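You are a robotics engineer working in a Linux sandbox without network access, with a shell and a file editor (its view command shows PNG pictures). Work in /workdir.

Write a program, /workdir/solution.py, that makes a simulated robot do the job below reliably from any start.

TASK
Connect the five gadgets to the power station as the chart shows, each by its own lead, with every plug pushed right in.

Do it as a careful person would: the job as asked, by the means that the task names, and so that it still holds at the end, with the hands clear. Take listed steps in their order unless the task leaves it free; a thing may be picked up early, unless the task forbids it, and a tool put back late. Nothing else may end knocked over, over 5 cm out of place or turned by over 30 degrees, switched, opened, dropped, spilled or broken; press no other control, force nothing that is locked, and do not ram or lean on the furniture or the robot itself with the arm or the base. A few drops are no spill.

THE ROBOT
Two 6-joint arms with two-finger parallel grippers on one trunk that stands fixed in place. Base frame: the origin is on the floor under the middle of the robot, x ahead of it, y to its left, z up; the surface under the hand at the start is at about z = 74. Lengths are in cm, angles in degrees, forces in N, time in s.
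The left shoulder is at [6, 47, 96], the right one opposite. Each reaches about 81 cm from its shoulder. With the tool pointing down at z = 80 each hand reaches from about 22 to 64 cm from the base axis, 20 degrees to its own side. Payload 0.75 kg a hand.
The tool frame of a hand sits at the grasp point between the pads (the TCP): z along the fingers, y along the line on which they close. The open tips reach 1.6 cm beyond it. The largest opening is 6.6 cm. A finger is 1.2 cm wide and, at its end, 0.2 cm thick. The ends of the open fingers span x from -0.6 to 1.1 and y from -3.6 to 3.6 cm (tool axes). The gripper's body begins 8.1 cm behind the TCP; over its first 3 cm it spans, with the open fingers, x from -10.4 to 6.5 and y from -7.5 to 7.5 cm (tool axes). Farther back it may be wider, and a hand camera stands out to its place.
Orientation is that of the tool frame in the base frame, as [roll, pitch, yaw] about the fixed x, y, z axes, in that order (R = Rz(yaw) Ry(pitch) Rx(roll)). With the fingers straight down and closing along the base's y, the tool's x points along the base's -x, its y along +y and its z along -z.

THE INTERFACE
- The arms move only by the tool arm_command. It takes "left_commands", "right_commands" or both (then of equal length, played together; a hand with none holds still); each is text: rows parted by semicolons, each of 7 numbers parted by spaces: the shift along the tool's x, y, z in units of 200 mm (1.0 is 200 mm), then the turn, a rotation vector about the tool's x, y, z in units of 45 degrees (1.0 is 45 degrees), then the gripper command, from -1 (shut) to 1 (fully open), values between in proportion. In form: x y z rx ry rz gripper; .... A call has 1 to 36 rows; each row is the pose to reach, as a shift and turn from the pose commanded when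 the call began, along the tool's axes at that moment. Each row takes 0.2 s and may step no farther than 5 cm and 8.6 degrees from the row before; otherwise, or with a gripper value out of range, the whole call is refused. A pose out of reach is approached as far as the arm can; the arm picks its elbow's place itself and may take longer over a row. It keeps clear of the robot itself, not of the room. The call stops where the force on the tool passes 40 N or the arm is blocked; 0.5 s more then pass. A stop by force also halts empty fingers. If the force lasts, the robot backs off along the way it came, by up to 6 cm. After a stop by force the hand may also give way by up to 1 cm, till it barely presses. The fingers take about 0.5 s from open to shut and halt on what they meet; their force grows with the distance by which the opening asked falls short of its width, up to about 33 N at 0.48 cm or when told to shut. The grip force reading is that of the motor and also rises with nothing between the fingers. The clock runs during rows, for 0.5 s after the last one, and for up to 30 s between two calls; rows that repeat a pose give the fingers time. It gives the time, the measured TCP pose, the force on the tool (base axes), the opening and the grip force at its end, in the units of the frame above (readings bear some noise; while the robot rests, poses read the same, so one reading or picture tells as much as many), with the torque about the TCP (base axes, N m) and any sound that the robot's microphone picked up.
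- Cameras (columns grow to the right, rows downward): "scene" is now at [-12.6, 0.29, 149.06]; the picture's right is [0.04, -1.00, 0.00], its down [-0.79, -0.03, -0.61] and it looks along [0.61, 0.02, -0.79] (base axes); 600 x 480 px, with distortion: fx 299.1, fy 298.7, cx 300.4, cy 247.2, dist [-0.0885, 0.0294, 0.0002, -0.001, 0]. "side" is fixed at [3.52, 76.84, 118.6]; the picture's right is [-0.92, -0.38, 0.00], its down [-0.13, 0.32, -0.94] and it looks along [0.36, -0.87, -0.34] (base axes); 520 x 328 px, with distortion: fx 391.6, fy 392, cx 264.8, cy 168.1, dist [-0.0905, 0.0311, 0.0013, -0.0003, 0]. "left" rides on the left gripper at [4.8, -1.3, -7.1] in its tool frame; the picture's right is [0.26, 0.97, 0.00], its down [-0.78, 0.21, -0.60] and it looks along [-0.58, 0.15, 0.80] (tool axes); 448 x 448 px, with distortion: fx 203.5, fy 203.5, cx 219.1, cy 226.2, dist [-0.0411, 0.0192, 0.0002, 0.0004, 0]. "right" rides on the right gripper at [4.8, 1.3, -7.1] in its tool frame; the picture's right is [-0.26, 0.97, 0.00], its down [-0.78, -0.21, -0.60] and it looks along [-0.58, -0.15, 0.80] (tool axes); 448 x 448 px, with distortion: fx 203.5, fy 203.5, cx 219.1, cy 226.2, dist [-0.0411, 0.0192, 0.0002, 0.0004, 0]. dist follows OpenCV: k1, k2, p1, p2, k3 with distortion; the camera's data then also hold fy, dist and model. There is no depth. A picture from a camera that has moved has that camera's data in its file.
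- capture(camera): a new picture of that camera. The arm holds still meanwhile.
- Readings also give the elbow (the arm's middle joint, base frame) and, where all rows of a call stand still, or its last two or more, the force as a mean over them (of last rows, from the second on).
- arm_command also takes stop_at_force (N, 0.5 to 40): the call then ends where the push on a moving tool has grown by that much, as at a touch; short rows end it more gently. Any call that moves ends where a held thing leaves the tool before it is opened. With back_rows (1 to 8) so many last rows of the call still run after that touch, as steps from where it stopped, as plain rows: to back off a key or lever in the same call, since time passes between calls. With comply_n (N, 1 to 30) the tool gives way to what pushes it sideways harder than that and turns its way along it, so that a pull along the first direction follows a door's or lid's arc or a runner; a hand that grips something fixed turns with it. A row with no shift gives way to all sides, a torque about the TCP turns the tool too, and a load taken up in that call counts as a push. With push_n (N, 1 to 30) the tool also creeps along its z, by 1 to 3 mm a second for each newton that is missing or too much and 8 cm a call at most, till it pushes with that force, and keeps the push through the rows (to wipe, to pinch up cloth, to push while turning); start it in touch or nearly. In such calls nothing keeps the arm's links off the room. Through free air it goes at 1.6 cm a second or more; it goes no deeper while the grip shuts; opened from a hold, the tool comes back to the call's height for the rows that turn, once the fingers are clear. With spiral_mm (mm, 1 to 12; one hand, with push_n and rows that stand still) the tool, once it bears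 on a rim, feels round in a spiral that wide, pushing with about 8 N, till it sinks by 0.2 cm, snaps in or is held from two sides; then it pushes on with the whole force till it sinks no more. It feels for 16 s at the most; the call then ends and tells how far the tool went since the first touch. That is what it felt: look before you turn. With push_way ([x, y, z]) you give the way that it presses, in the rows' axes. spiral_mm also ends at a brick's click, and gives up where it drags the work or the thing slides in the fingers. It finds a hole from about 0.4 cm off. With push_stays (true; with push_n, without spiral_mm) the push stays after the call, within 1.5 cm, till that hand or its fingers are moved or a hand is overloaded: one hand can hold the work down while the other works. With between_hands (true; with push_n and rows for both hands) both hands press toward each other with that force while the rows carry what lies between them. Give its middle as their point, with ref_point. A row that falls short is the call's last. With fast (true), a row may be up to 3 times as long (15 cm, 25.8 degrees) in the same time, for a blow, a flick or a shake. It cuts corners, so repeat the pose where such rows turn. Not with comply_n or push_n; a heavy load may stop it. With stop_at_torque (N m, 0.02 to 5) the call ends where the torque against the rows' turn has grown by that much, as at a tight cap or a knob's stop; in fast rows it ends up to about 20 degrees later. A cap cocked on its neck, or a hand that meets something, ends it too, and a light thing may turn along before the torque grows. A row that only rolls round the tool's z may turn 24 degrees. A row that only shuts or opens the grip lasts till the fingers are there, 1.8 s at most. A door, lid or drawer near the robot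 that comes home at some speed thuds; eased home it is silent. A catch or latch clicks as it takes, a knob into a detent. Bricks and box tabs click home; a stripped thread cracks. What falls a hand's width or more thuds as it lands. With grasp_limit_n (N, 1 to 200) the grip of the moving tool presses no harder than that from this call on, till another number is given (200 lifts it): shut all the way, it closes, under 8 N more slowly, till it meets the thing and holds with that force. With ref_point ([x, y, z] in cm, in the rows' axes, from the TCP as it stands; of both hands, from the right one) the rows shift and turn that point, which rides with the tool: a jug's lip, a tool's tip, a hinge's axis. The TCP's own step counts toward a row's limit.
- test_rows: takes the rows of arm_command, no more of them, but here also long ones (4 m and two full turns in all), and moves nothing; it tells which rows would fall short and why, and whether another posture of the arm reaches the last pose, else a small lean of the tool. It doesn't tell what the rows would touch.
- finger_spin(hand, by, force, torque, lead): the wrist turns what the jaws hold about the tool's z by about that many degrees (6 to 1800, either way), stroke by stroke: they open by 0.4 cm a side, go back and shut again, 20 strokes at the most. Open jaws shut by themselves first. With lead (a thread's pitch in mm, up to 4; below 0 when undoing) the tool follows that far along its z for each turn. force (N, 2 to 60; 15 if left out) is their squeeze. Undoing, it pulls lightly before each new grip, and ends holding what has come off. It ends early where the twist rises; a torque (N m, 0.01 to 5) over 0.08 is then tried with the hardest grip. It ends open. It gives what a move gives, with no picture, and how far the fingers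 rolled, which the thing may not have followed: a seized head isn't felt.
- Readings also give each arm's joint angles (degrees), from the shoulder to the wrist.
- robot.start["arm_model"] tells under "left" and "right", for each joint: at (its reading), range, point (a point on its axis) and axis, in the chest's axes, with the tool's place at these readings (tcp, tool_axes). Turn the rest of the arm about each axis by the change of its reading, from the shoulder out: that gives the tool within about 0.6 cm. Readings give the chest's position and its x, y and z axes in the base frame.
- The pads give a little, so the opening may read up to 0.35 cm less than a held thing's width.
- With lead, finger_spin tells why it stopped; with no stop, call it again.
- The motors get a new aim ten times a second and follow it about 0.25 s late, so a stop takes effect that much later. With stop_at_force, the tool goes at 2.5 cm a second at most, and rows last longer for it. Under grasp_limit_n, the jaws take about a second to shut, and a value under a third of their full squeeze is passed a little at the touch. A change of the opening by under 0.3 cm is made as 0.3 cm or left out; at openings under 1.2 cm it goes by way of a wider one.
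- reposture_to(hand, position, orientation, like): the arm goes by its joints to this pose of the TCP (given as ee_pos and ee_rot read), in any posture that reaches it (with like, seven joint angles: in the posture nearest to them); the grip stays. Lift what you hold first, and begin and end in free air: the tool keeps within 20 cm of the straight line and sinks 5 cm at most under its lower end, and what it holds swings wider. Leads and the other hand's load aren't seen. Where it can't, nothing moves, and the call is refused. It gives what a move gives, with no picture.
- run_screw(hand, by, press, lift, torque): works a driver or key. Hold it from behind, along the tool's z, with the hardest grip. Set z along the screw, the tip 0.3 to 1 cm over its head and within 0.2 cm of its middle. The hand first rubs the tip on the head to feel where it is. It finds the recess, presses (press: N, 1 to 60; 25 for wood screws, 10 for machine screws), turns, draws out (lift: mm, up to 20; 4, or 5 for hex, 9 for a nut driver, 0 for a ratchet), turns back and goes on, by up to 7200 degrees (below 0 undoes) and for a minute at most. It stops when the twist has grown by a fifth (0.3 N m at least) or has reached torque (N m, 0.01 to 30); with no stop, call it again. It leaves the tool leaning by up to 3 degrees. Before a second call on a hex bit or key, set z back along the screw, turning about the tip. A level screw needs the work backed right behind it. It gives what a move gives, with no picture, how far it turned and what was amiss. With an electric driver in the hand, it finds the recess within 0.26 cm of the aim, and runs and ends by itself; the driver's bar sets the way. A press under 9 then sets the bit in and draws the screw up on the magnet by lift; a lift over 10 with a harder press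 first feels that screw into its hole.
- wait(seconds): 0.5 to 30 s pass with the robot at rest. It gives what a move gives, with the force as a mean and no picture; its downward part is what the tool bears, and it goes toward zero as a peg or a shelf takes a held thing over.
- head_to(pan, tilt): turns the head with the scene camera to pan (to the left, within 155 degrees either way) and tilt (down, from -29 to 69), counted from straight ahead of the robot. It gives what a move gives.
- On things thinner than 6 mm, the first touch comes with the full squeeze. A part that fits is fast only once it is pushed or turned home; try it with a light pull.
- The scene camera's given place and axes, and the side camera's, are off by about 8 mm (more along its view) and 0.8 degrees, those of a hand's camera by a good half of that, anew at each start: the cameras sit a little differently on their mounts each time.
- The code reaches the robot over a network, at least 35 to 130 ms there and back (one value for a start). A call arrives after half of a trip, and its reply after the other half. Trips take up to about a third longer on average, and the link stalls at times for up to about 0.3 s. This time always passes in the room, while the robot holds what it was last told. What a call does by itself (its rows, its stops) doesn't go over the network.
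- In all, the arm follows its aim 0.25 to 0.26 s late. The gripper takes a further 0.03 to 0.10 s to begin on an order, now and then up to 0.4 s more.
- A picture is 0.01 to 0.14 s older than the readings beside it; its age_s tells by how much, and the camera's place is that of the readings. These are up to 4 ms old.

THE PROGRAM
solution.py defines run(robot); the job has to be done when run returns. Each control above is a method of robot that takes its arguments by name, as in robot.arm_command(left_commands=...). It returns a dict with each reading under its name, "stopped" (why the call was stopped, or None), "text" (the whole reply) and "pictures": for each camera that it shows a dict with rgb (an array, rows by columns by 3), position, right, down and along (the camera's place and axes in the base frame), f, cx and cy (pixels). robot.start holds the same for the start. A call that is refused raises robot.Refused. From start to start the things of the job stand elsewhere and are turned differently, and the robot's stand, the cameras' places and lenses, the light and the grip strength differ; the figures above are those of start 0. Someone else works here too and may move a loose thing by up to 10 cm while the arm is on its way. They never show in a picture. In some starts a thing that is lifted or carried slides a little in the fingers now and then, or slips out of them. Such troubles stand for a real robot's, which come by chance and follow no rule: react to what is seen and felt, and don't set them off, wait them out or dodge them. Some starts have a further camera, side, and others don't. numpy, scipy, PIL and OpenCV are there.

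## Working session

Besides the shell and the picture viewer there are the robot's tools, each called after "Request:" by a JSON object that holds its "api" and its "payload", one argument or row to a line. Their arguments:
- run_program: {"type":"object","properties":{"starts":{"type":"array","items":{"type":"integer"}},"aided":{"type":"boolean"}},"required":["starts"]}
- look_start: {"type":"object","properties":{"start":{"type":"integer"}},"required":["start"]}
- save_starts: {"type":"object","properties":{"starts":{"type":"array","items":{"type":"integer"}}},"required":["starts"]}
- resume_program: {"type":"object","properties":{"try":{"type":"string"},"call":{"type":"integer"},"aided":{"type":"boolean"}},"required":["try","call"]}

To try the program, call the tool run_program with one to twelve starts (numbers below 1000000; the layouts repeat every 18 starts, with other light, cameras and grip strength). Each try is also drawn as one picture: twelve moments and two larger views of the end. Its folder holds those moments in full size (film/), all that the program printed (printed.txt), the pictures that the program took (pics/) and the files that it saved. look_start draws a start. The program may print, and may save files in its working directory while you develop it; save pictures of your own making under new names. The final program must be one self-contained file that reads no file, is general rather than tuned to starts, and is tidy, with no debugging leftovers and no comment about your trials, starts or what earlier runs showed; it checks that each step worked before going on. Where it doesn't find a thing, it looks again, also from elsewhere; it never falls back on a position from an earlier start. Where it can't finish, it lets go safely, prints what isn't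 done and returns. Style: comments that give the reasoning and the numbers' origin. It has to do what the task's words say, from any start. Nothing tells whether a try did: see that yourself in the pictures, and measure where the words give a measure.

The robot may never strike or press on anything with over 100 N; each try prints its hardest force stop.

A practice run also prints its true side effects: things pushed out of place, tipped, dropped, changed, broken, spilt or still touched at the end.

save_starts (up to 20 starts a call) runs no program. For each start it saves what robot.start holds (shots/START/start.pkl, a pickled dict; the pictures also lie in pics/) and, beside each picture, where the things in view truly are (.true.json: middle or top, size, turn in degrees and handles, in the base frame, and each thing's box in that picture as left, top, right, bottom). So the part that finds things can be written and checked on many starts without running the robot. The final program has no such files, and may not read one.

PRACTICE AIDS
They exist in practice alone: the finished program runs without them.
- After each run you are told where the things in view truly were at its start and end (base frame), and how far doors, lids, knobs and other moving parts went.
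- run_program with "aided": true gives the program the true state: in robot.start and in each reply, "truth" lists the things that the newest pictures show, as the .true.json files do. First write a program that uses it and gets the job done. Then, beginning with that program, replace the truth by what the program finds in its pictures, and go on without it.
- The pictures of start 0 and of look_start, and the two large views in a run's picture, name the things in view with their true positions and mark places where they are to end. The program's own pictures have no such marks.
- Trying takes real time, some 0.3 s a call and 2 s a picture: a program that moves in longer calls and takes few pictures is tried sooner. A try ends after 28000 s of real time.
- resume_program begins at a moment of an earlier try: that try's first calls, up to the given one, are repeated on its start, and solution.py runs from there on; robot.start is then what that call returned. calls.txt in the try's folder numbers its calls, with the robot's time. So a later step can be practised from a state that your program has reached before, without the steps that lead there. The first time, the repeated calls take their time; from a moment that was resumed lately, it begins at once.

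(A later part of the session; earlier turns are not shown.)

```bash
cd /workdir && cat > tmp/errs.py <<'E'
import sys,re,glob
for run in sys.argv[1:]:
    print(run); g=h=s=None
    for l in open(glob.glob(f'runs/{run}*/log.txt')[0]):
        w=l.replace('[',' ').replace(']',' ').split()
        if w[1]=='direct': head=f'{w[0]:>4} {w[2][:2]}{w[3][0]} {w[5][0]}{w[6]}'
        if w[1] in('grip','held') and 'err' in w:
            k=w.index('err'); t=f'{w[2]}/{w[3]} z{float(w[k+3]):+.2f} p{w[k+4]}'
            if w[1]=='grip': g=t+f' tip{w[10]} gap{w[11]}'
            else: h=t+f' x{w[k+1]}'
        if w[1]=='socket': s=f'x{w[4]} z{w[6]}'
        if w[1]=='result': print(head,'| grip',g,'| held',h,'| sock',s,'|',w[5],w[6])
E
./py tmp/errs.py 019_start2 019_start0 019_start3; grep -v "STOP" runs/019_start3/printed.txt | head -16 | cut -c1-100;  sed -n '/^\[362\]/,/^\[375\]/p' runs/019_start2/log.txt | cut -c1-150 | grep -v housing
```

```text
019_start2
  50 res r15 | grip 16/19 z+0.01 p-1.1 tip0.05 gap1.08 | held 15/17 z-0.18 p-0.1 x0.32 | sock x0.02 z0. | True 28
  97 rew r20 | grip 19/30 z-0.05 p-1.8 tip0.02 gap1.6 | held 22/22 z-0.41 p-0.3 x0.36 | sock x-0.11 z-0.13 | False 35
  97 rew r20 | grip 19/30 z-0.05 p-1.8 tip0.02 gap1.6 | held 21/22 z-0.39 p2.0 x0.38 | sock x-0.02 z-0.12 | False 35
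  97 rew r20 | grip 19/30 z-0.05 p-1.8 tip0.02 gap1.6 | held 21/22 z-0.39 p2.0 x0.38 | sock x-1.18 z-0.12 | False 35
 224 pus r15 | grip 18/24 z-0.00 p-0.0 tip0.06 gap1.18 | held 19/21 z+0.20 p-1.2 x-0.02 | sock x0.03 z0.07 | True 23
 270 puw r15 | grip 22/31 z-0.05 p-0.2 tip0.12 gap1.58 | held 18/23 z+0.02 p-4.0 x-0.1 | sock x-0.06 z-0.03 | True 28
 317 bls r15 | grip 13/19 z-0.00 p-1.1 tip0.08 gap1.08 | held 11/17 z+0.21 p-1.7 x-0.28 | sock x-0.03 z-0.01 | True 23
 400 yes l15 | grip 14/24 z-0.09 p0.9 tip0.01 gap1.18 | held 14/21 z-0.13 p2.0 x0.48 | sock x0.15 z0.04 | True 28
 447 yew l17 | grip 19/31 z-0.03 p-0.0 tip0.07 gap1.58 | held 14/23 z-0.10 p0.1 x0.36 | sock x-0.11 z0.01 | True 35
 496 whw r15 | grip 19/32 z-0.03 p-1.2 tip0.05 gap1.58 | held 15/23 z-0.33 p0.1 x0.17 | sock x0.04 z-0.11 | False 35
 496 whw r15 | grip 19/32 z-0.03 p-1.2 tip0.05 gap1.58 | held 14/23 z-0.39 p-1.1 x0.3 | sock x0.09 z-0.12 | False 32
 496 whw r15 | grip 19/32 z-0.03 p-1.2 tip0.05 gap1.58 | held 14/23 z-0.38 p0.1 x0.27 | sock x0.12 z-0.13 | True 28
 630 whs l15 | grip 15/26 z-0.38 p15.1 tip0.14 gap1.18 | held 19/21 z-0.39 p15.2 x0.07 | sock x-0.34 z0.06 | False 35
 630 whs l15 | grip 15/26 z-0.38 p15.1 tip0.14 gap1.18 | held 15/21 z-0.37 p18.2 x0.22 | sock x0.41 z0.08 | False 35
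 630 whs l15 | grip 15/26 z-0.38 p15.1 tip0.14 gap1.18 | held 1/21 z-0.71 p48.2 x1.13 | sock x0.51 z0.07 | False 23
019_start0
  50 res r15 | grip 15/19 z-0.00 p-1.9 tip0.04 gap1.08 | held 15/17 z-0.20 p-1.8 x0.08 | sock x-0.12 z-0.11 | True 32
 121 rew l15 | grip 19/31 z-0.05 p2.0 tip-0.07 gap1.57 | held 20/23 z-0.07 p1.0 x0.13 | sock x-0.02 z0.03 | True 28
 193 pus r15 | grip 10/23 z-0.11 p0.1 tip-0.18 gap1.19 | held 11/21 z+0.18 p-0.1 x-0.02 | sock x0.03 z0.01 | True 23
 239 puw r15 | grip 17/31 z-0.05 p2.0 tip-0.24 gap1.57 | held 14/23 z-0.05 p-0.0 x-0.05 | sock x0.04 z-0.17 | True 28
 311 blw l15 | grip 23/31 z-0.05 p0.0 tip0.01 gap1.57 | held 15/23 z-0.04 p-2.0 x0.2 | sock x0.16 z-0.03 | True 32
 359 bls r15 | grip 7/19 z-0.01 p0.1 tip-0.12 gap1.08 | held 4/17 z+0.07 p-0.7 x-0.34 | sock x-0.17 z-0.13 | True 23
 429 yes l15 | grip 17/23 z-0.09 p-2.2 tip-0.13 gap1.19 | held 18/21 z-0.13 p-1.2 x0.49 | sock x0.1 z-0. | True 23
 475 yew l15 | grip 20/31 z+0.07 p-0.2 tip-0.03 gap1.57 | held 20/23 z-0.06 p-0.9 x0.11 | sock x-0.06 z0.02 | True 28
 522 whw r15 | grip 15/31 z-0.04 p0.1 tip0.01 gap1.57 | held 12/24 z-0.40 p1.3 x-0.19 | sock x-0.19 z-0.26 | True 28
 592 whs l15 | grip 7/23 z-0.38 p15.0 tip-0.13 gap1.19 | held 17/21 z-0.33 p11.0 x0.27 | sock x-0.21 z0.04 | False 35
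 592 whs l15 | grip 7/23 z-0.38 p15.0 tip-0.13 gap1.19 | held 17/21 z-0.37 p11.1 x0.27 | sock x0.61 z0.04 | True 35
019_start3
  50 res r15 | grip 13/19 z+0.01 p0.1 tip0.05 gap1.11 | held 11/17 z-0.10 p-0.1 x0.33 | sock x0.11 z0.12 | True 28
 240 pus r15 | grip 15/24 z-0.10 p-1.0 tip-0.13 gap1.2 | held 18/21 z+0.28 p-1.0 x0.07 | sock x0.15 z0.17 | True 28
 288 puw r20 | grip 20/30 z-0.05 p0.5 tip-0.11 gap1.6 | held 20/23 z-0.03 p0.8 x0.12 | sock x0.01 z-0.01 | True 35
 463 bls r21 | grip 9/18 z-0.10 p3.1 tip-0.19 gap1.11 | held 11/16 z+0.24 p2.1 x-0.16 | sock x0.13 z0.12 | True 23
 510 blw l15 | grip 15/32 z-0.14 p1.0 tip-0.15 gap1.6 | held 16/23 z-0.13 p0.9 x0.16 | sock x0.06 z-0.01 | False 35
 510 blw l15 | grip 15/32 z-0.14 p1.0 tip-0.15 gap1.6 | held 16/23 z-0.13 p0.9 x0.16 | sock x-0.65 z-0.01 | False 35
 606 whs l15 | grip 18/26 z-0.19 p7.0 tip-0.09 gap1.2 | held 17/21 z-0.17 p8.1 x0.31 | sock x-0.08 z0.08 | True 28
 653 yew l15 | grip 17/32 z-0.05 p-0.8 tip0.01 gap1.6 | held 10/23 z+0.02 p-0.9 x0.15 | sock x0.08 z0.02 | True 32
 700 yes l15 | grip 18/26 z-0.09 p-1.9 tip-0.06 gap1.2 | held 15/21 z-0.02 p-1.9 x0.35 | sock x0.08 z0.07 | True 28
[50 t69] direct red small plug right 15
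[91 t111] result red small plug True 28 [-1.22  0.12  0.18]
[100 t128] carry red wide plug right 15 [-3.   -6.62] 0.0
[123 t155] carry red wide plug right 15 [-3.  -7.7] -15.0
[125] cords red wide plug 12 0.79
[146 t184] carry red wide plug right 15 [-3.   -9.25] -15.0
[169 t212] carry red wide plug right 15 [-4.   -9.25] -15.0
[192 t240] carry red wide plug right 15 [ -4.   -10.23] -30.0
[216 t273] carry white small plug right 15 [  4.  -27.8] 0.0
[240 t306] direct purple small plug right 15
[281 t356] result purple small plug True 28 [-0.53  0.06 -0.04]
[288 t369] direct purple wide plug right 20
[332 t420] result purple wide plug True 35 [-1.11  0.01  0.03]
[341 t437] carry white wide plug right 15 [-2.   -0.45] 0.0
[364 t467] carry white wide plug right 15 [-3.   -2.88] 0.0
[387 t494] carry white wide plug right 21 [-2.    2.56] 15.0
[362] overview 224 354
[362] survey yew 1,30 178 | yef 1,24 1 | blw -1,9 -102 | whw 2,-24 1 | whf 4,-28 1 B [37.8 -7. ] 0
[364] board 103 129 [-0.01 -0.04 -0.01  0.18 -0.15  0.02]
[364] patch [('wide', False, 0.95), ('wide', True, 0.74)] [-0.26  9.43  0.43] 79.73
[364] spot err [0.44 0.33 0.03] 0 90 [74.9, 75.8]
[364] direct black wide plug right 15
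[367] board 92 134 [-0.26  0.09 -0.11 -0.51  0.44 -0.99]
[367] spot err [0.44 0.33 0.03] 0 90 [74.9, 75.8]
[369] board 100 115 [ 0.13 -0.05 -0.09 -0.11  0.25  0.29]
[369] patch [('wide', False, 0.91), ('wide', True, 0.74)] [-0.28  9.42  0.43] 79.35
[369] spot err [0.42 0.32 0.03] -1 90 [74.9, 75.8]
[369] direct black wide plug right 15
[371] board 97 134 [-0.21  0.02 -0.12 -0.49  0.44 -0.67]
[371] spot err [0.42 0.32 0.03] -1 90 [74.9, 75.8]
[371] CK {'step': 7}
[374] overview 235 354
[374] survey yew 1,30 180 | yef 1,24 0 | blw -1,9 -100 | whw 2,-24 1 | whf 4,-28 2 B [37.8 -7. ] 0
[376] board 69 88 [ 0.28  0.14  0.06  0.03 -0.29  0.14]
[376] patch [('wide', False, 0.87), ('flat', False, 0.61), ('wide', True, 0.4), ('flat', True, 0.36)] [ 1.04 30.04  0.48] 1.04
[376] patch [('flat', False, 0.81), ('wide', True, 0.66), ('wide', False, 0.63), ('flat', True, 0.55)] [ 1.13 24.16  0.42] -0.62
[376] spot err [0.24 0.14 0.08] 1 90 [74.9, 75.8]
[376] carry yellow wide plug left 15 [ 3. 34.] 0.0
[378] board 67 84 [ 0.26  0.13  0.02  0.07 -0.24  0.24]
[378] patch [('wide', False, 0.84), ('flat', False, 0.55), ('wide', True, 0.48), ('flat', True, 0.45)] [ 1.02 30.06  0.46] 0.81
[378] spot err [0.22 0.16 0.06] 1 90 [74.9, 75.8]
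[378] cords yellow wide plug 0 5.19
[381] low 38 46 [ 0.02  0.05 -0.    0.54  0.73  0.34] err [0.22 0.16 0.06] 1 90 [74.9, 75.8]
[387] grip 20 32 [ 0.28  0.04  0.02  0.14 -0.2   0.98] 0.09 1.6 err [ 0.41  0.23 -0.03] -2.2
[389] held 23 32 [ 0.   -0.   -0.   -0.01  0.48  0.1 ] err [ 0.47  0.17 -0.1 ] 1.5
[395] CK {'step': 8}
[398] overview 230 354
[398] survey yew 2,34 -179 | yef 1,24 1 | blw -1,9 -100 | whw 2,-24 1 | whf 4,-28 1 B [37.8 -7. ] 0
[400] board 95 119 [ 0.2   0.09  0.01  0.06 -0.22  0.18]
[400] patch [('flat', False, 0.9), ('wide', False, 0.64), ('wide', True, 0.54), ('flat', True, 0.54)] [ 1.02 24.2   0.42] -2.44
[400] patch [('wide', False, 0.85), ('wide', True, 0.68), ('flat', False, 0.66), ('flat', True, 0.56)] [ 2.63 34.05  0.45] 0.57
[400] spot err [0.32 0.1  0.02] 1 90 [74.9, 75.7]
[400] direct yellow small plug left 15
[402] board 106 123 [ 0.22  0.08  0.01  0.06 -0.22  0.23]
[402] patch [('flat', False, 0.78), ('wide', False, 0.62), ('flat', True, 0.54), ('wide', True, 0.52)] [ 0.99 24.24  0.42] -1.41
[402] spot err [0.29 0.14 0.02] 2 90 [74.9, 75.7]
[402] cords yellow small plug 0 inf
[405] low 27 39 [ 0.05 -0.01 -0.01  3.07 -0.64 -0.51] err [0.29 0.14 0.02] 2 90 [74.9, 75.7]
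[411] grip 14 24 [ 0.15  0.    0.01 -0.09 -0.07 -0.43] 0.01 1.18 err [ 0.49  0.1  -0.09] 0.9
[413] held 16 24 [-0.01  0.   -0.   -0.01 -0.12 -0.04] err [ 0.44  0.19 -0.05] 4.4
[415] socket 13 13 [ 0.1   0.11  0.07  0.03 -0.1  -0.01] [0.09 0.05 0.05]
[415] held 17 24 [ 0.   -0.01 -0.   -0.   -0.22  0.22] err [ 0.51  0.13 -0.14] 2.1
[418] socket 14 15 [ 0.15  0.11  0.07  0.01 -0.13  0.01] [0.07 0.03 0.04]
[418] held 17 24 [ 0.   -0.    0.   -0.   -0.03  0.08] err [ 0.49  0.15 -0.08] 1.9
[421] socket 17 17 [ 0.15  0.14  0.06  0.02 -0.08  0.12] [0.06 0.02 0.04]
[421] held 16 21 [ 0.    0.    0.   -0.   -0.05 -0.26] err [ 0.51  0.22 -0.13] 1.8
[424] socket 15 15 [ 0.15  0.15  0.05  0.02 -0.06  0.16] [0.06 0.02 0.04]
[424] held 13 21 [ 0.    0.    0.   -0.   -0.11  0.19] err [ 0.43  0.21 -0.19] 1.8
[427] socket 11 12 [ 0.15  0.16  0.04  0.   -0.03  0.21] [0.06 0.03 0.04]
[427] held 14 21 [ 0.    0.01  0.    0.   -0.07  0.08] err [ 0.48  0.25 -0.13] 2.0
[433] push 2 [-0.08  0.01  0.03] 16.7
[434] push 4 [-0.22 -0.09  0.05] 13.3
[435] push 6 [-0.4  -0.08  0.08] 17.84
[436] push 8 [-0.43 -0.06  0.08] 21.16
[437] push 8 [-0.5  -0.01  0.09] 26.31
[438] push 18 [-0.71 -0.03 -0.  ] 4.23
[439] push 23 [-1.02 -0.05 -0.06] 8.79
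[440] result yellow small plug True 28 [-0.94 -0.01 -0.04]
[442] CK {'step': 9}
[445] overview 218 354
[445] survey yew 5,36 8 | blw -1,9 -100 | whw 2,-24 1 | whf 4,-28 1 B [37.8 -7. ] 0
[447] board 30 31 [ 0.21  0.08  0.01  0.07 -0.23  0.06]
[447] patch [('wide', False, 0.86), ('wide', True, 0.43)] [ 4.78 35.49  0.46] 0.03
[447] spot err [0.08 0.09 0.06] 0 90 [74.9, 75.8]
[447] direct yellow wide plug left 17
[449] board 27 29 [ 0.11  0.09  0.03  0.04 -0.22  0.01]
[449] patch [('wide', False, 0.88), ('wide', True, 0.55)] [ 4.89 35.5   0.43] 0.59
[449] spot err [0.19 0.1  0.03] 1 90 [74.9, 75.8]
[449] cords yellow wide plug 5 1.59
[452] low 28 44 [ 0.1   0.06 -0.01 -0.02 -0.26 -0.31] err [0.19 0.1  0.03] 1 90 [74.9, 75.8]
[458] grip 19 31 [ 0.19  0.02  0.02  0.11 -0.04  0.3 ] 0.07 1.58 err [ 0.28  0.19 -0.03] -0.0
[460] held 22 31 [ 0.01  0.    0.02 -0.01  0.36 -0.02] err [ 0.27  0.18 -0.06] 4.3
[462] socket 31 32 [ 0.05 -0.12 -0.09  0.08  0.06  1.33] [0.09 0.03 0.05]
[462] held 15 31 [ 0.02 -0.    0.02 -0.   -0.07 -0.02] err [ 0.41  0.17 -0.13] 0.2
[465] socket 31 32 [ 0.01 -0.12 -0.05 -0.02  0.    1.63] [0.08 0.02 0.04]
[465] held 17 31 [ 0.    0.    0.    0.01 -0.03 -0.12] err [ 0.43  0.2  -0.04] 0.1
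[468] socket 31 37 [-0.06 -0.09 -0.04  0.1   0.15  1.69] [0.07 0.02 0.04]
[468] held 14 23 [ 0.    0.01  0.    0.01 -0.04  0.28] err [ 0.4   0.22 -0.12] -0.4
[471] socket 28 35 [-0.11 -0.11 -0.01  0.2   0.22  1.64] [0.06 0.02 0.03]
[471] held 12 23 [ 0.    0.    0.    0.   -0.01 -0.08] err [ 0.34  0.19 -0.15] -0.2
[474] socket 32 39 [-0.11 -0.11  0.01  0.16  0.26  1.63] [0.05 0.02 0.03]
[474] held 14 23 [ 0.    0.01  0.   -0.   -0.02  0.13] err [ 0.36  0.24 -0.1 ] 0.1
[480] push 2 [-0.   -0.05  0.02] 30.39
[481] push 4 [-0.28 -0.14 -0.07] 22.8
[482] push 6 [-0.42 -0.08  0.05] 20.07
[483] push 8 [-0.62 -0.17  0.05] 30.81
[485] push 18 [-0.82 -0.25  0.06] 25.97
[487] push 23 [-0.95 -0.29  0.03] 18.52
[488] push 28 [-0.99 -0.29  0.03] 13.44
[489] push 32 [-1.42 -0.31  0.05] 26.23
[489] result yellow wide plug True 35 [-1.42 -0.31  0.05]
[491] CK {'step': 10}
[494] overview 231 354
[494] survey blw -1,9 -94 | whw 2,-24 2 | whf 4,-28 1 B [37.8 -7. ] 0
[496] board 54 76 [ 0.35  0.19  0.2   0.41 -0.19 -0.03]
[496] patch [('flat', False, 0.89), ('wide', False, 0.59), ('flat', True, 0.54), ('wide', True, 0.49)] [  4.36 -27.37   0.4 ] 3.94
[496] patch [('wide', False, 0.68), ('flat', False, 0.42), ('wide', True, 0.39), ('flat', True, 0.39)] [  1.5  -23.78   0.46] -0.23
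[496] spot err [-0.1   0.32  0.06] 0 90 [74.9, 75.8]
[496] direct white wide plug right 15
[498] board 49 78 [ 0.04  0.12  0.2   0.39 -0.16 -0.03]
[498] patch [('wide', False, 0.67), ('wide', True, 0.47), ('flat', True, 0.46), ('flat', False, 0.44)] [  1.48 -23.81   0.47] -0.37
[498] spot err [-0.12  0.29  0.07] 0 90 [74.9, 75.8]
[498] cords white wide plug 9 0.81
[501] low 27 45 [-0.01 -0.08  0.05  0.93 -0.   -0.14] err [-0.12  0.29  0.07] 0 90 [74.9, 75.8]
[507] grip 19 32 [ 0.18 -0.05  0.02  0.02 -0.18 -0.28] 0.05 1.58 err [ 0.05  0.08 -0.03] -1.2
[509] held 18 32 [-0.   -0.    0.    0.01  0.11  0.2 ] err [0.16 0.11 0.01] 2.6
[511] socket 19 19 [ 0.1  -0.1  -0.1   0.02  0.28 -0.5 ] [0.08 0.06 0.05]
[511] held 11 32 [ 0.   -0.01  0.01 -0.   -0.35 -0.22] err [ 0.3   0.03 -0.29] -1.8
[514] socket 33 33 [ 0.09 -0.11 -0.11 -0.07  0.19 -0.46] [0.06 0.02 0.04]
[514] held 17 32 [-0.    0.01 -0.   -0.   -0.03 -0.14] err [ 0.27 -0.02 -0.3 ] -1.2
[517] socket 25 28 [ 0.07 -0.08 -0.13 -0.14  0.22 -0.41] [0.06 0.02 0.04]
[517] held 14 23 [-0.   -0.   -0.   -0.   -0.03 -0.17] err [ 0.21  0.01 -0.35] -0.0
[520] socket 27 32 [ 0.08 -0.06 -0.11 -0.19  0.15 -0.3 ] [0.06 0.02 0.03]
[520] held 15 23 [-0.    0.   -0.   -0.   -0.01  0.08] err [ 0.26 -0.   -0.27] 0.1
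[523] socket 25 29 [ 0.04 -0.04 -0.11 -0.15  0.23 -0.2 ] [0.05 0.02 0.03]
[523] held 15 23 [-0.   -0.   -0.   -0.   -0.02 -0.07] err [ 0.17 -0.04 -0.33] 0.1
[529] push 2 [-0.1  -0.13 -0.08] 20.29
[530] push 4 [-0.19 -0.13 -0.06] 8.34
[531] push 6 [-0.23 -0.14 -0.02] 24.31
[532] push 8 [-0.24 -0.14 -0.02] 27.13
[533] push 8 [-0.25 -0.15 -0.01] 20.77
[534] push 18 [-0.26 -0.15  0.  ] 10.38
[535] push 23 [-0.24 -0.16  0.11] 9.9
[537] push 28 [-0.28 -0.18  0.18] 29.23
[539] push 32 [-0.31 -0.21  0.41] 9.85
[540] result white wide plug False 35 [-0.3  -0.19  0.44]
[542] socket 22 23 [ 0.44 -0.09 -0.29 -0.07  0.98  1.24] [0.09 0.02 0.05]
[542] backed [ 0.4  -0.05 -0.17]
[544] socket 31 31 [ 0.04 -0.09 -0.05  0.02  0.2   0.12] [0.1  0.02 0.05]
[544] held 14 32 [-0.01 -0.    0.   -0.   -0.39  0.01] err [ 0.36 -0.03 -0.29] -2.6
[547] socket 28 29 [ 0.11 -0.1  -0.1  -0.2   0.17 -0.32] [0.07 0.02 0.04]
[547] held 13 32 [-0.   -0.01  0.   -0.01 -0.04  0.04] err [ 0.29 -0.02 -0.28] -1.0
[550] socket 30 30 [ 0.09 -0.07 -0.13 -0.23  0.22 -0.27] [0.06 0.02 0.04]
[550] held 13 23 [-0.   -0.   -0.   -0.   -0.01  0.  ] err [ 0.23 -0.01 -0.32] -1.4
[553] socket 30 32 [ 0.11 -0.04 -0.11 -0.13  0.14 -0.15] [0.05 0.02 0.03]
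[553] held 14 23 [-0.    0.   -0.   -0.    0.    0.18] err [ 0.34  0.04 -0.36] -0.8
[556] socket 25 28 [ 0.09 -0.03 -0.12 -0.09  0.17 -0.09] [0.04 0.02 0.03]
[556] held 14 23 [-0.    0.   -0.   -0.   -0.01  0.12] err [ 0.3   0.   -0.39] -1.1
[562] push 2 [-0.03  0.06  0.1 ] 18.92
[563] push 4 [-0.23  0.03  0.02] 19.91
[564] push 6 [-0.24 -0.05  0.14] 24.64
[565] push 8 [-0.25 -0.13  0.2 ] 7.66
[566] push 8 [-0.26 -0.13  0.21] 15.33
[567] push 18 [-0.26 -0.13  0.23] 9.74
[568] push 23 [-0.25 -0.13  0.23] 20.6
[570] push 28 [-0.29 -0.19  0.42] 13.27
[571] result white wide plug False 32 [-0.27 -0.19  0.44]
[573] socket 23 26 [ 0.11 -0.   -0.05 -0.08  0.21 -0.3 ] [0.07 0.02 0.04]
[573] backed [ 0.02  0.03 -0.05]
[575] socket 31 31 [ 0.02 -0.08 -0.04  0.01  0.03 -0.06] [0.1  0.03 0.05]
[575] held 13 32 [-0.   -0.    0.01  0.   -0.35 -0.06] err [ 0.28 -0.1  -0.3 ] -1.9
[578] socket 31 31 [ 0.13 -0.09 -0.11 -0.13  0.04 -0.32] [0.07 0.02 0.04]
[578] held 16 32 [-0.    0.   -0.   -0.   -0.02  0.27] err [ 0.27 -0.08 -0.25] -1.2
[581] socket 31 31 [ 0.16 -0.07 -0.12 -0.11  0.03 -0.19] [0.06 0.02 0.04]
[581] held 14 23 [-0.    0.   -0.   -0.   -0.02  0.1 ] err [ 0.3  -0.01 -0.3 ] -1.1
[584] socket 29 32 [ 0.12 -0.05 -0.12 -0.09  0.1  -0.14] [0.05 0.02 0.03]
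[584] held 14 23 [-0.    0.   -0.   -0.   -0.01  0.04] err [ 0.28 -0.01 -0.35] 0.1
[587] socket 29 33 [ 0.12 -0.02 -0.13  0.    0.12 -0.03] [0.04 0.01 0.03]
[587] held 14 23 [-0.   -0.   -0.   -0.   -0.    0.09] err [ 0.27 -0.03 -0.38] 0.1
[593] push 2 [ 0.1   0.04 -0.04] 12.08
[594] push 4 [-0.21  0.2  -0.07] 16.16
[595] push 6 [-0.4   0.07  0.04] 20.18
[596] push 8 [-0.46  0.02  0.04] 28.52
[597] push 8 [-0.49  0.04  0.05] 18.24
[598] push 18 [-0.72  0.05  0.05] 7.42
[599] push 23 [-1.15  0.1   0.04] 6.21
[600] result white wide plug True 28 [-1.15  0.08  0.07]
[602] CK {'step': 11}
[605] overview 231 354
[605] survey blw -0,9 -89 | whf 7,-29 -45 B [37.8 -7. ] 0
[607] board 34 64 [ 0.14  0.24  0.18  0.31 -0.15 -0.04]
[607] patch [('flat', False, 0.72), ('flat', True, 0.71)] [  7.03 -28.4    0.4 ] -39.88
[607] patch [('flat', False, 0.0), ('flat', True, -0.06)] [  4.85 -39.05   0.4 ] 135.0
[607] spot err [ 0.23  0.2  -0.  ] 0 90 [74.9, 75.7]
[609] board 89 95 [ 0.15 -0.07 -0.13 -0.13  0.41 -0.05]
[609] room 1.22 2.88 [-4.   12.52] 30.0
[609] carry white small plug right 15 [-4.   12.52] 30.0
[611] board 22 40 [-0.03  0.13  0.06  0.17 -0.01  0.11]
[611] patch [('flat', False, 0.98), ('flat', True, 0.53)] [  6.67 -28.52   0.44] -40.09
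[611] spot err [-0.13  0.08  0.04] 0 90 [74.9, 75.7]
[611] cords white small plug 17 0.9
[614] low 32 39 [-0.03  0.02  0.05  0.58 -1.41  0.46] err [-0.13  0.08  0.04] 0 90 [74.9, 75.7]
[620] grip 14 26 [ 0.04 -0.12  0.02 -0.02 -0.09 -0.42] 0.03 1.2 err [-0.14 -0.02 -0.08] 0.9
[622] held 11 26 [ 0.   -0.01  0.01 -0.35 -0.4  -0.27] err [-0.06 -0.03 -0.16] 2.4
[630] board 77 99 [-0.17 -0.06 -0.07 -0.31  0.42  0.09]
[630] patch [('flat', False, 0.83), ('flat', True, 0.6)] [-3.64 12.48  0.42] 65.03
[630] spot err [-0.04  0.18 -0.38] 10 75 [74.7, 76.7]
[630] direct white small plug left 15
[633] board 27 35 [ 0.01 -0.05  0.03  0.12 -0.13  0.56]
[633] patch [('flat', False, 0.91), ('flat', True, 0.59)] [-3.96 12.68  0.41] 53.1
[633] spot err [-0.36  0.38 -0.39] -2 75 [74.7, 76.7]
[633] cords white small plug 0 3.42
[636] low 22 39 [ 0.11 -0.06  0.02 -1.79 -2.05  0.69] err [-0.36  0.38 -0.39] -2 75 [74.7, 76.7]
[642] grip 15 26 [-0.01  0.17  0.02 -0.1   0.02 -0.85] 0.14 1.18 err [-0.3   0.47 -0.38] 15.1
[644] held 16 25 [-0.01  0.01 -0.   -0.33  0.25 -0.06] err [-0.24  0.49 -0.31] 13.5
[646] socket 19 19 [-0.22  0.06  0.02 -0.   -0.02  0.36] [0.1  0.04 0.05]
[646] held 14 25 [ 0.01  0.    0.01 -0.   -0.54  0.2 ] err [ 0.16  0.23 -0.39] 13.5
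[649] socket 21 24 [-0.28  0.07  0.04  0.01 -0.01  0.55] [0.07 0.03 0.03]
[649] held 15 26 [-0.    0.   -0.    0.    0.04  0.24] err [ 0.05  0.22 -0.36] 15.3
[652] socket 18 22 [-0.3   0.07  0.04  0.    0.03  0.52] [0.06 0.02 0.03]
[652] held 17 21 [-0.    0.   -0.   -0.    0.01  0.24] err [ 0.05  0.3  -0.4 ] 14.8
[655] socket 18 21 [-0.33  0.08  0.05 -0.01  0.05  0.52] [0.05 0.02 0.03]
[655] held 16 21 [-0.    0.   -0.   -0.    0.07  0.02] err [ 0.09  0.27 -0.43] 14.9
[658] socket 16 19 [-0.34  0.06  0.06 -0.03  0.08  0.43] [0.04 0.02 0.03]
[658] held 19 21 [-0.   -0.01 -0.   -0.01  0.06 -0.13] err [ 0.07  0.29 -0.39] 15.2
[664] push 2 [-0.02  0.02  0.01] 22.91
[665] push 4 [-0.26 -0.11 -0.09] 20.87
[666] push 6 [-0.64 -0.04 -0.12] 18.58
[667] push 8 [-0.66 -0.04 -0.11] 30.43
[668] push 8 [-0.71 -0.03 -0.09] 36.1
[670] push 18 [-0.88 -0.15 -0.08] 2.41
[672] push 23 [-0.91 -0.14 -0.06] 40.25
[674] push 28 [-1.02 -0.1  -0.08] 24.7
[676] push 32 [-1.7  -0.2  -0.38] 4.84
[677] result white small plug False 35 [-1.68 -0.15 -0.31]
[679] socket 16 19 [ 0.55  0.08  0.03 -0.05  0.28 -0.08] [0.07 0.03 0.03]
[679] backed [ 0.9   0.03 -0.03]
[681] socket 20 23 [ 0.4   0.03  0.06 -0.   -0.08  0.16] [0.09 0.04 0.04]
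[681] held 12 26 [ 0.01  0.01  0.01  0.01  0.09 -0.09] err [ 0.23  0.19 -0.39] 17.9
[684] socket 21 24 [ 0.42  0.03  0.06 -0.03 -0.08  0.19] [0.07 0.03 0.03]
[684] held 12 26 [ 0.    0.    0.    0.    0.01 -0.09] err [ 0.26  0.24 -0.4 ] 18.2
[687] socket 18 21 [ 0.43  0.07  0.08  0.01 -0.11  0.24] [0.06 0.02 0.03]
[687] held 12 21 [ 0.    0.    0.    0.01  0.01 -0.16] err [ 0.23  0.24 -0.37] 17.9
[690] socket 17 20 [ 0.42  0.07  0.08 -0.01 -0.06  0.27] [0.05 0.02 0.03]
[690] held 14 21 [ 0.    0.    0.    0.   -0.01  0.04] err [ 0.19  0.3  -0.36] 18.1
[693] socket 16 19 [ 0.41  0.07  0.08 -0.01 -0.03  0.26] [0.05 0.02 0.03]
[693] held 15 21 [ 0.   -0.01 -0.   -0.01  0.05 -0.43] err [ 0.22  0.24 -0.37] 18.2
[699] push 2 [-0.08  0.03  0.04] 22.83
[700] push 4 [-0.25 -0.15  0.02] 10.35
[701] push 6 [-0.65 -0.24 -0.07] 19.61
[702] push 8 [-0.86 -0.11 -0.02] 27.44
[703] push 8 [-0.92 -0.09 -0.02] 39.43
[705] push 18 [-0.99 -0.04 -0.02] 6.03
[707] push 23 [-1.04 -0.03 -0.01] 18.66
[709] push 28 [-1.15 -0.04 -0.06] 20.15
[711] push 32 [-1.45 -0.05 -0.27] 12.19
[713] push 35 [-2.2  -0.06 -0.75] 6.79
[714] result white small plug False 35 [-1.93  0.06 -0.41]
[716] socket 11 15 [ 0.49  0.03  0.09 -0.03  0.01  0.22] [0.08 0.03 0.03]
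[716] backed [ 0.08 -0.04 -0.11]
[718] socket 19 22 [ 0.47 -0.03  0.09  0.02 -0.08 -0.04] [0.1  0.04 0.04]
[718] held 3 26 [-0.    0.    0.    0.   -0.07  0.02] err [ 1.11  0.28 -0.61] 47.8
[721] socket 21 24 [ 0.52 -0.02  0.06 -0.01 -0.06 -0.01] [0.07 0.03 0.03]
[721] held 3 26 [-0.    0.01  0.    0.01  0.   -0.04] err [ 1.11  0.24 -0.62] 46.7
[724] socket 18 21 [ 0.51  0.    0.07  0.01 -0.02  0.  ] [0.06 0.02 0.03]
[724] held 2 21 [-0.    0.01  0.    0.   -0.01  0.09] err [ 1.08  0.36 -0.68] 48.0
[727] socket 17 20 [ 0.51 -0.02  0.07 -0.02 -0.02 -0.06] [0.05 0.02 0.03]
[727] held 4 21 [ 0.    0.01  0.    0.01 -0.   -0.03] err [ 1.15  0.32 -0.7 ] 47.9
[730] socket 17 20 [ 0.51 -0.    0.07  0.02 -0.01 -0.03] [0.04 0.02 0.02]
[730] held 1 21 [ 0.    0.   -0.    0.    0.01 -0.08] err [ 1.13  0.33 -0.71] 48.2
[736] push 2 [-0.03  0.03 -0.1 ] 21.65
[737] push 4 [-0.4  -0.15 -0.16] 11.77
[738] push 6 [-0.99 -0.12 -0.14] 20.27
[739] push 8 [-1.74 -0.13 -0.31] 24.03
[740] push 18 [-2.07 -0.19 -0.47] 4.24
[741] result white small plug False 23 [-1.62 -0.03 -0.07]
[743] socket 11 16 [ 0.85  0.04 -0.16  0.02  0.18 -0.15] [0.07 0.04 0.03]
[743] backed [ 0.34  0.04 -0.11]
[747] board 96 117 [ 0.37  0.04  0.04  0.03 -0.14 -0.33]
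[747] patch [('flat', True, 0.73), ('flat', False, 0.56)] [10.29 19.29  0.66] 13.17
[747] spot err [-0.51 -0.11 -0.04] -3 90 [74.9, 76.3]
[747] direct white small plug left 19
[749] board 82 112 [ 0.16 -0.07  0.02  0.07 -0.12  0.36]
[749] patch [('flat', True, 0.88), ('flat', False, 0.59)] [10.15 19.52  0.67] 15.95
[749] spot err [-0.65  0.12 -0.03] 0 90 [74.9, 76.3]
[749] cords white small plug 0 5.0
[752] low 27 35 [-0.02  0.04  0.01  0.62 -0.38 -0.07] err [-0.65  0.12 -0.03] 0 90 [74.9, 76.3]
[762] overview 238 354
[762] survey blw -0,9 -89 | whf 10,20 16 B [37.8 -7. ] 0
```

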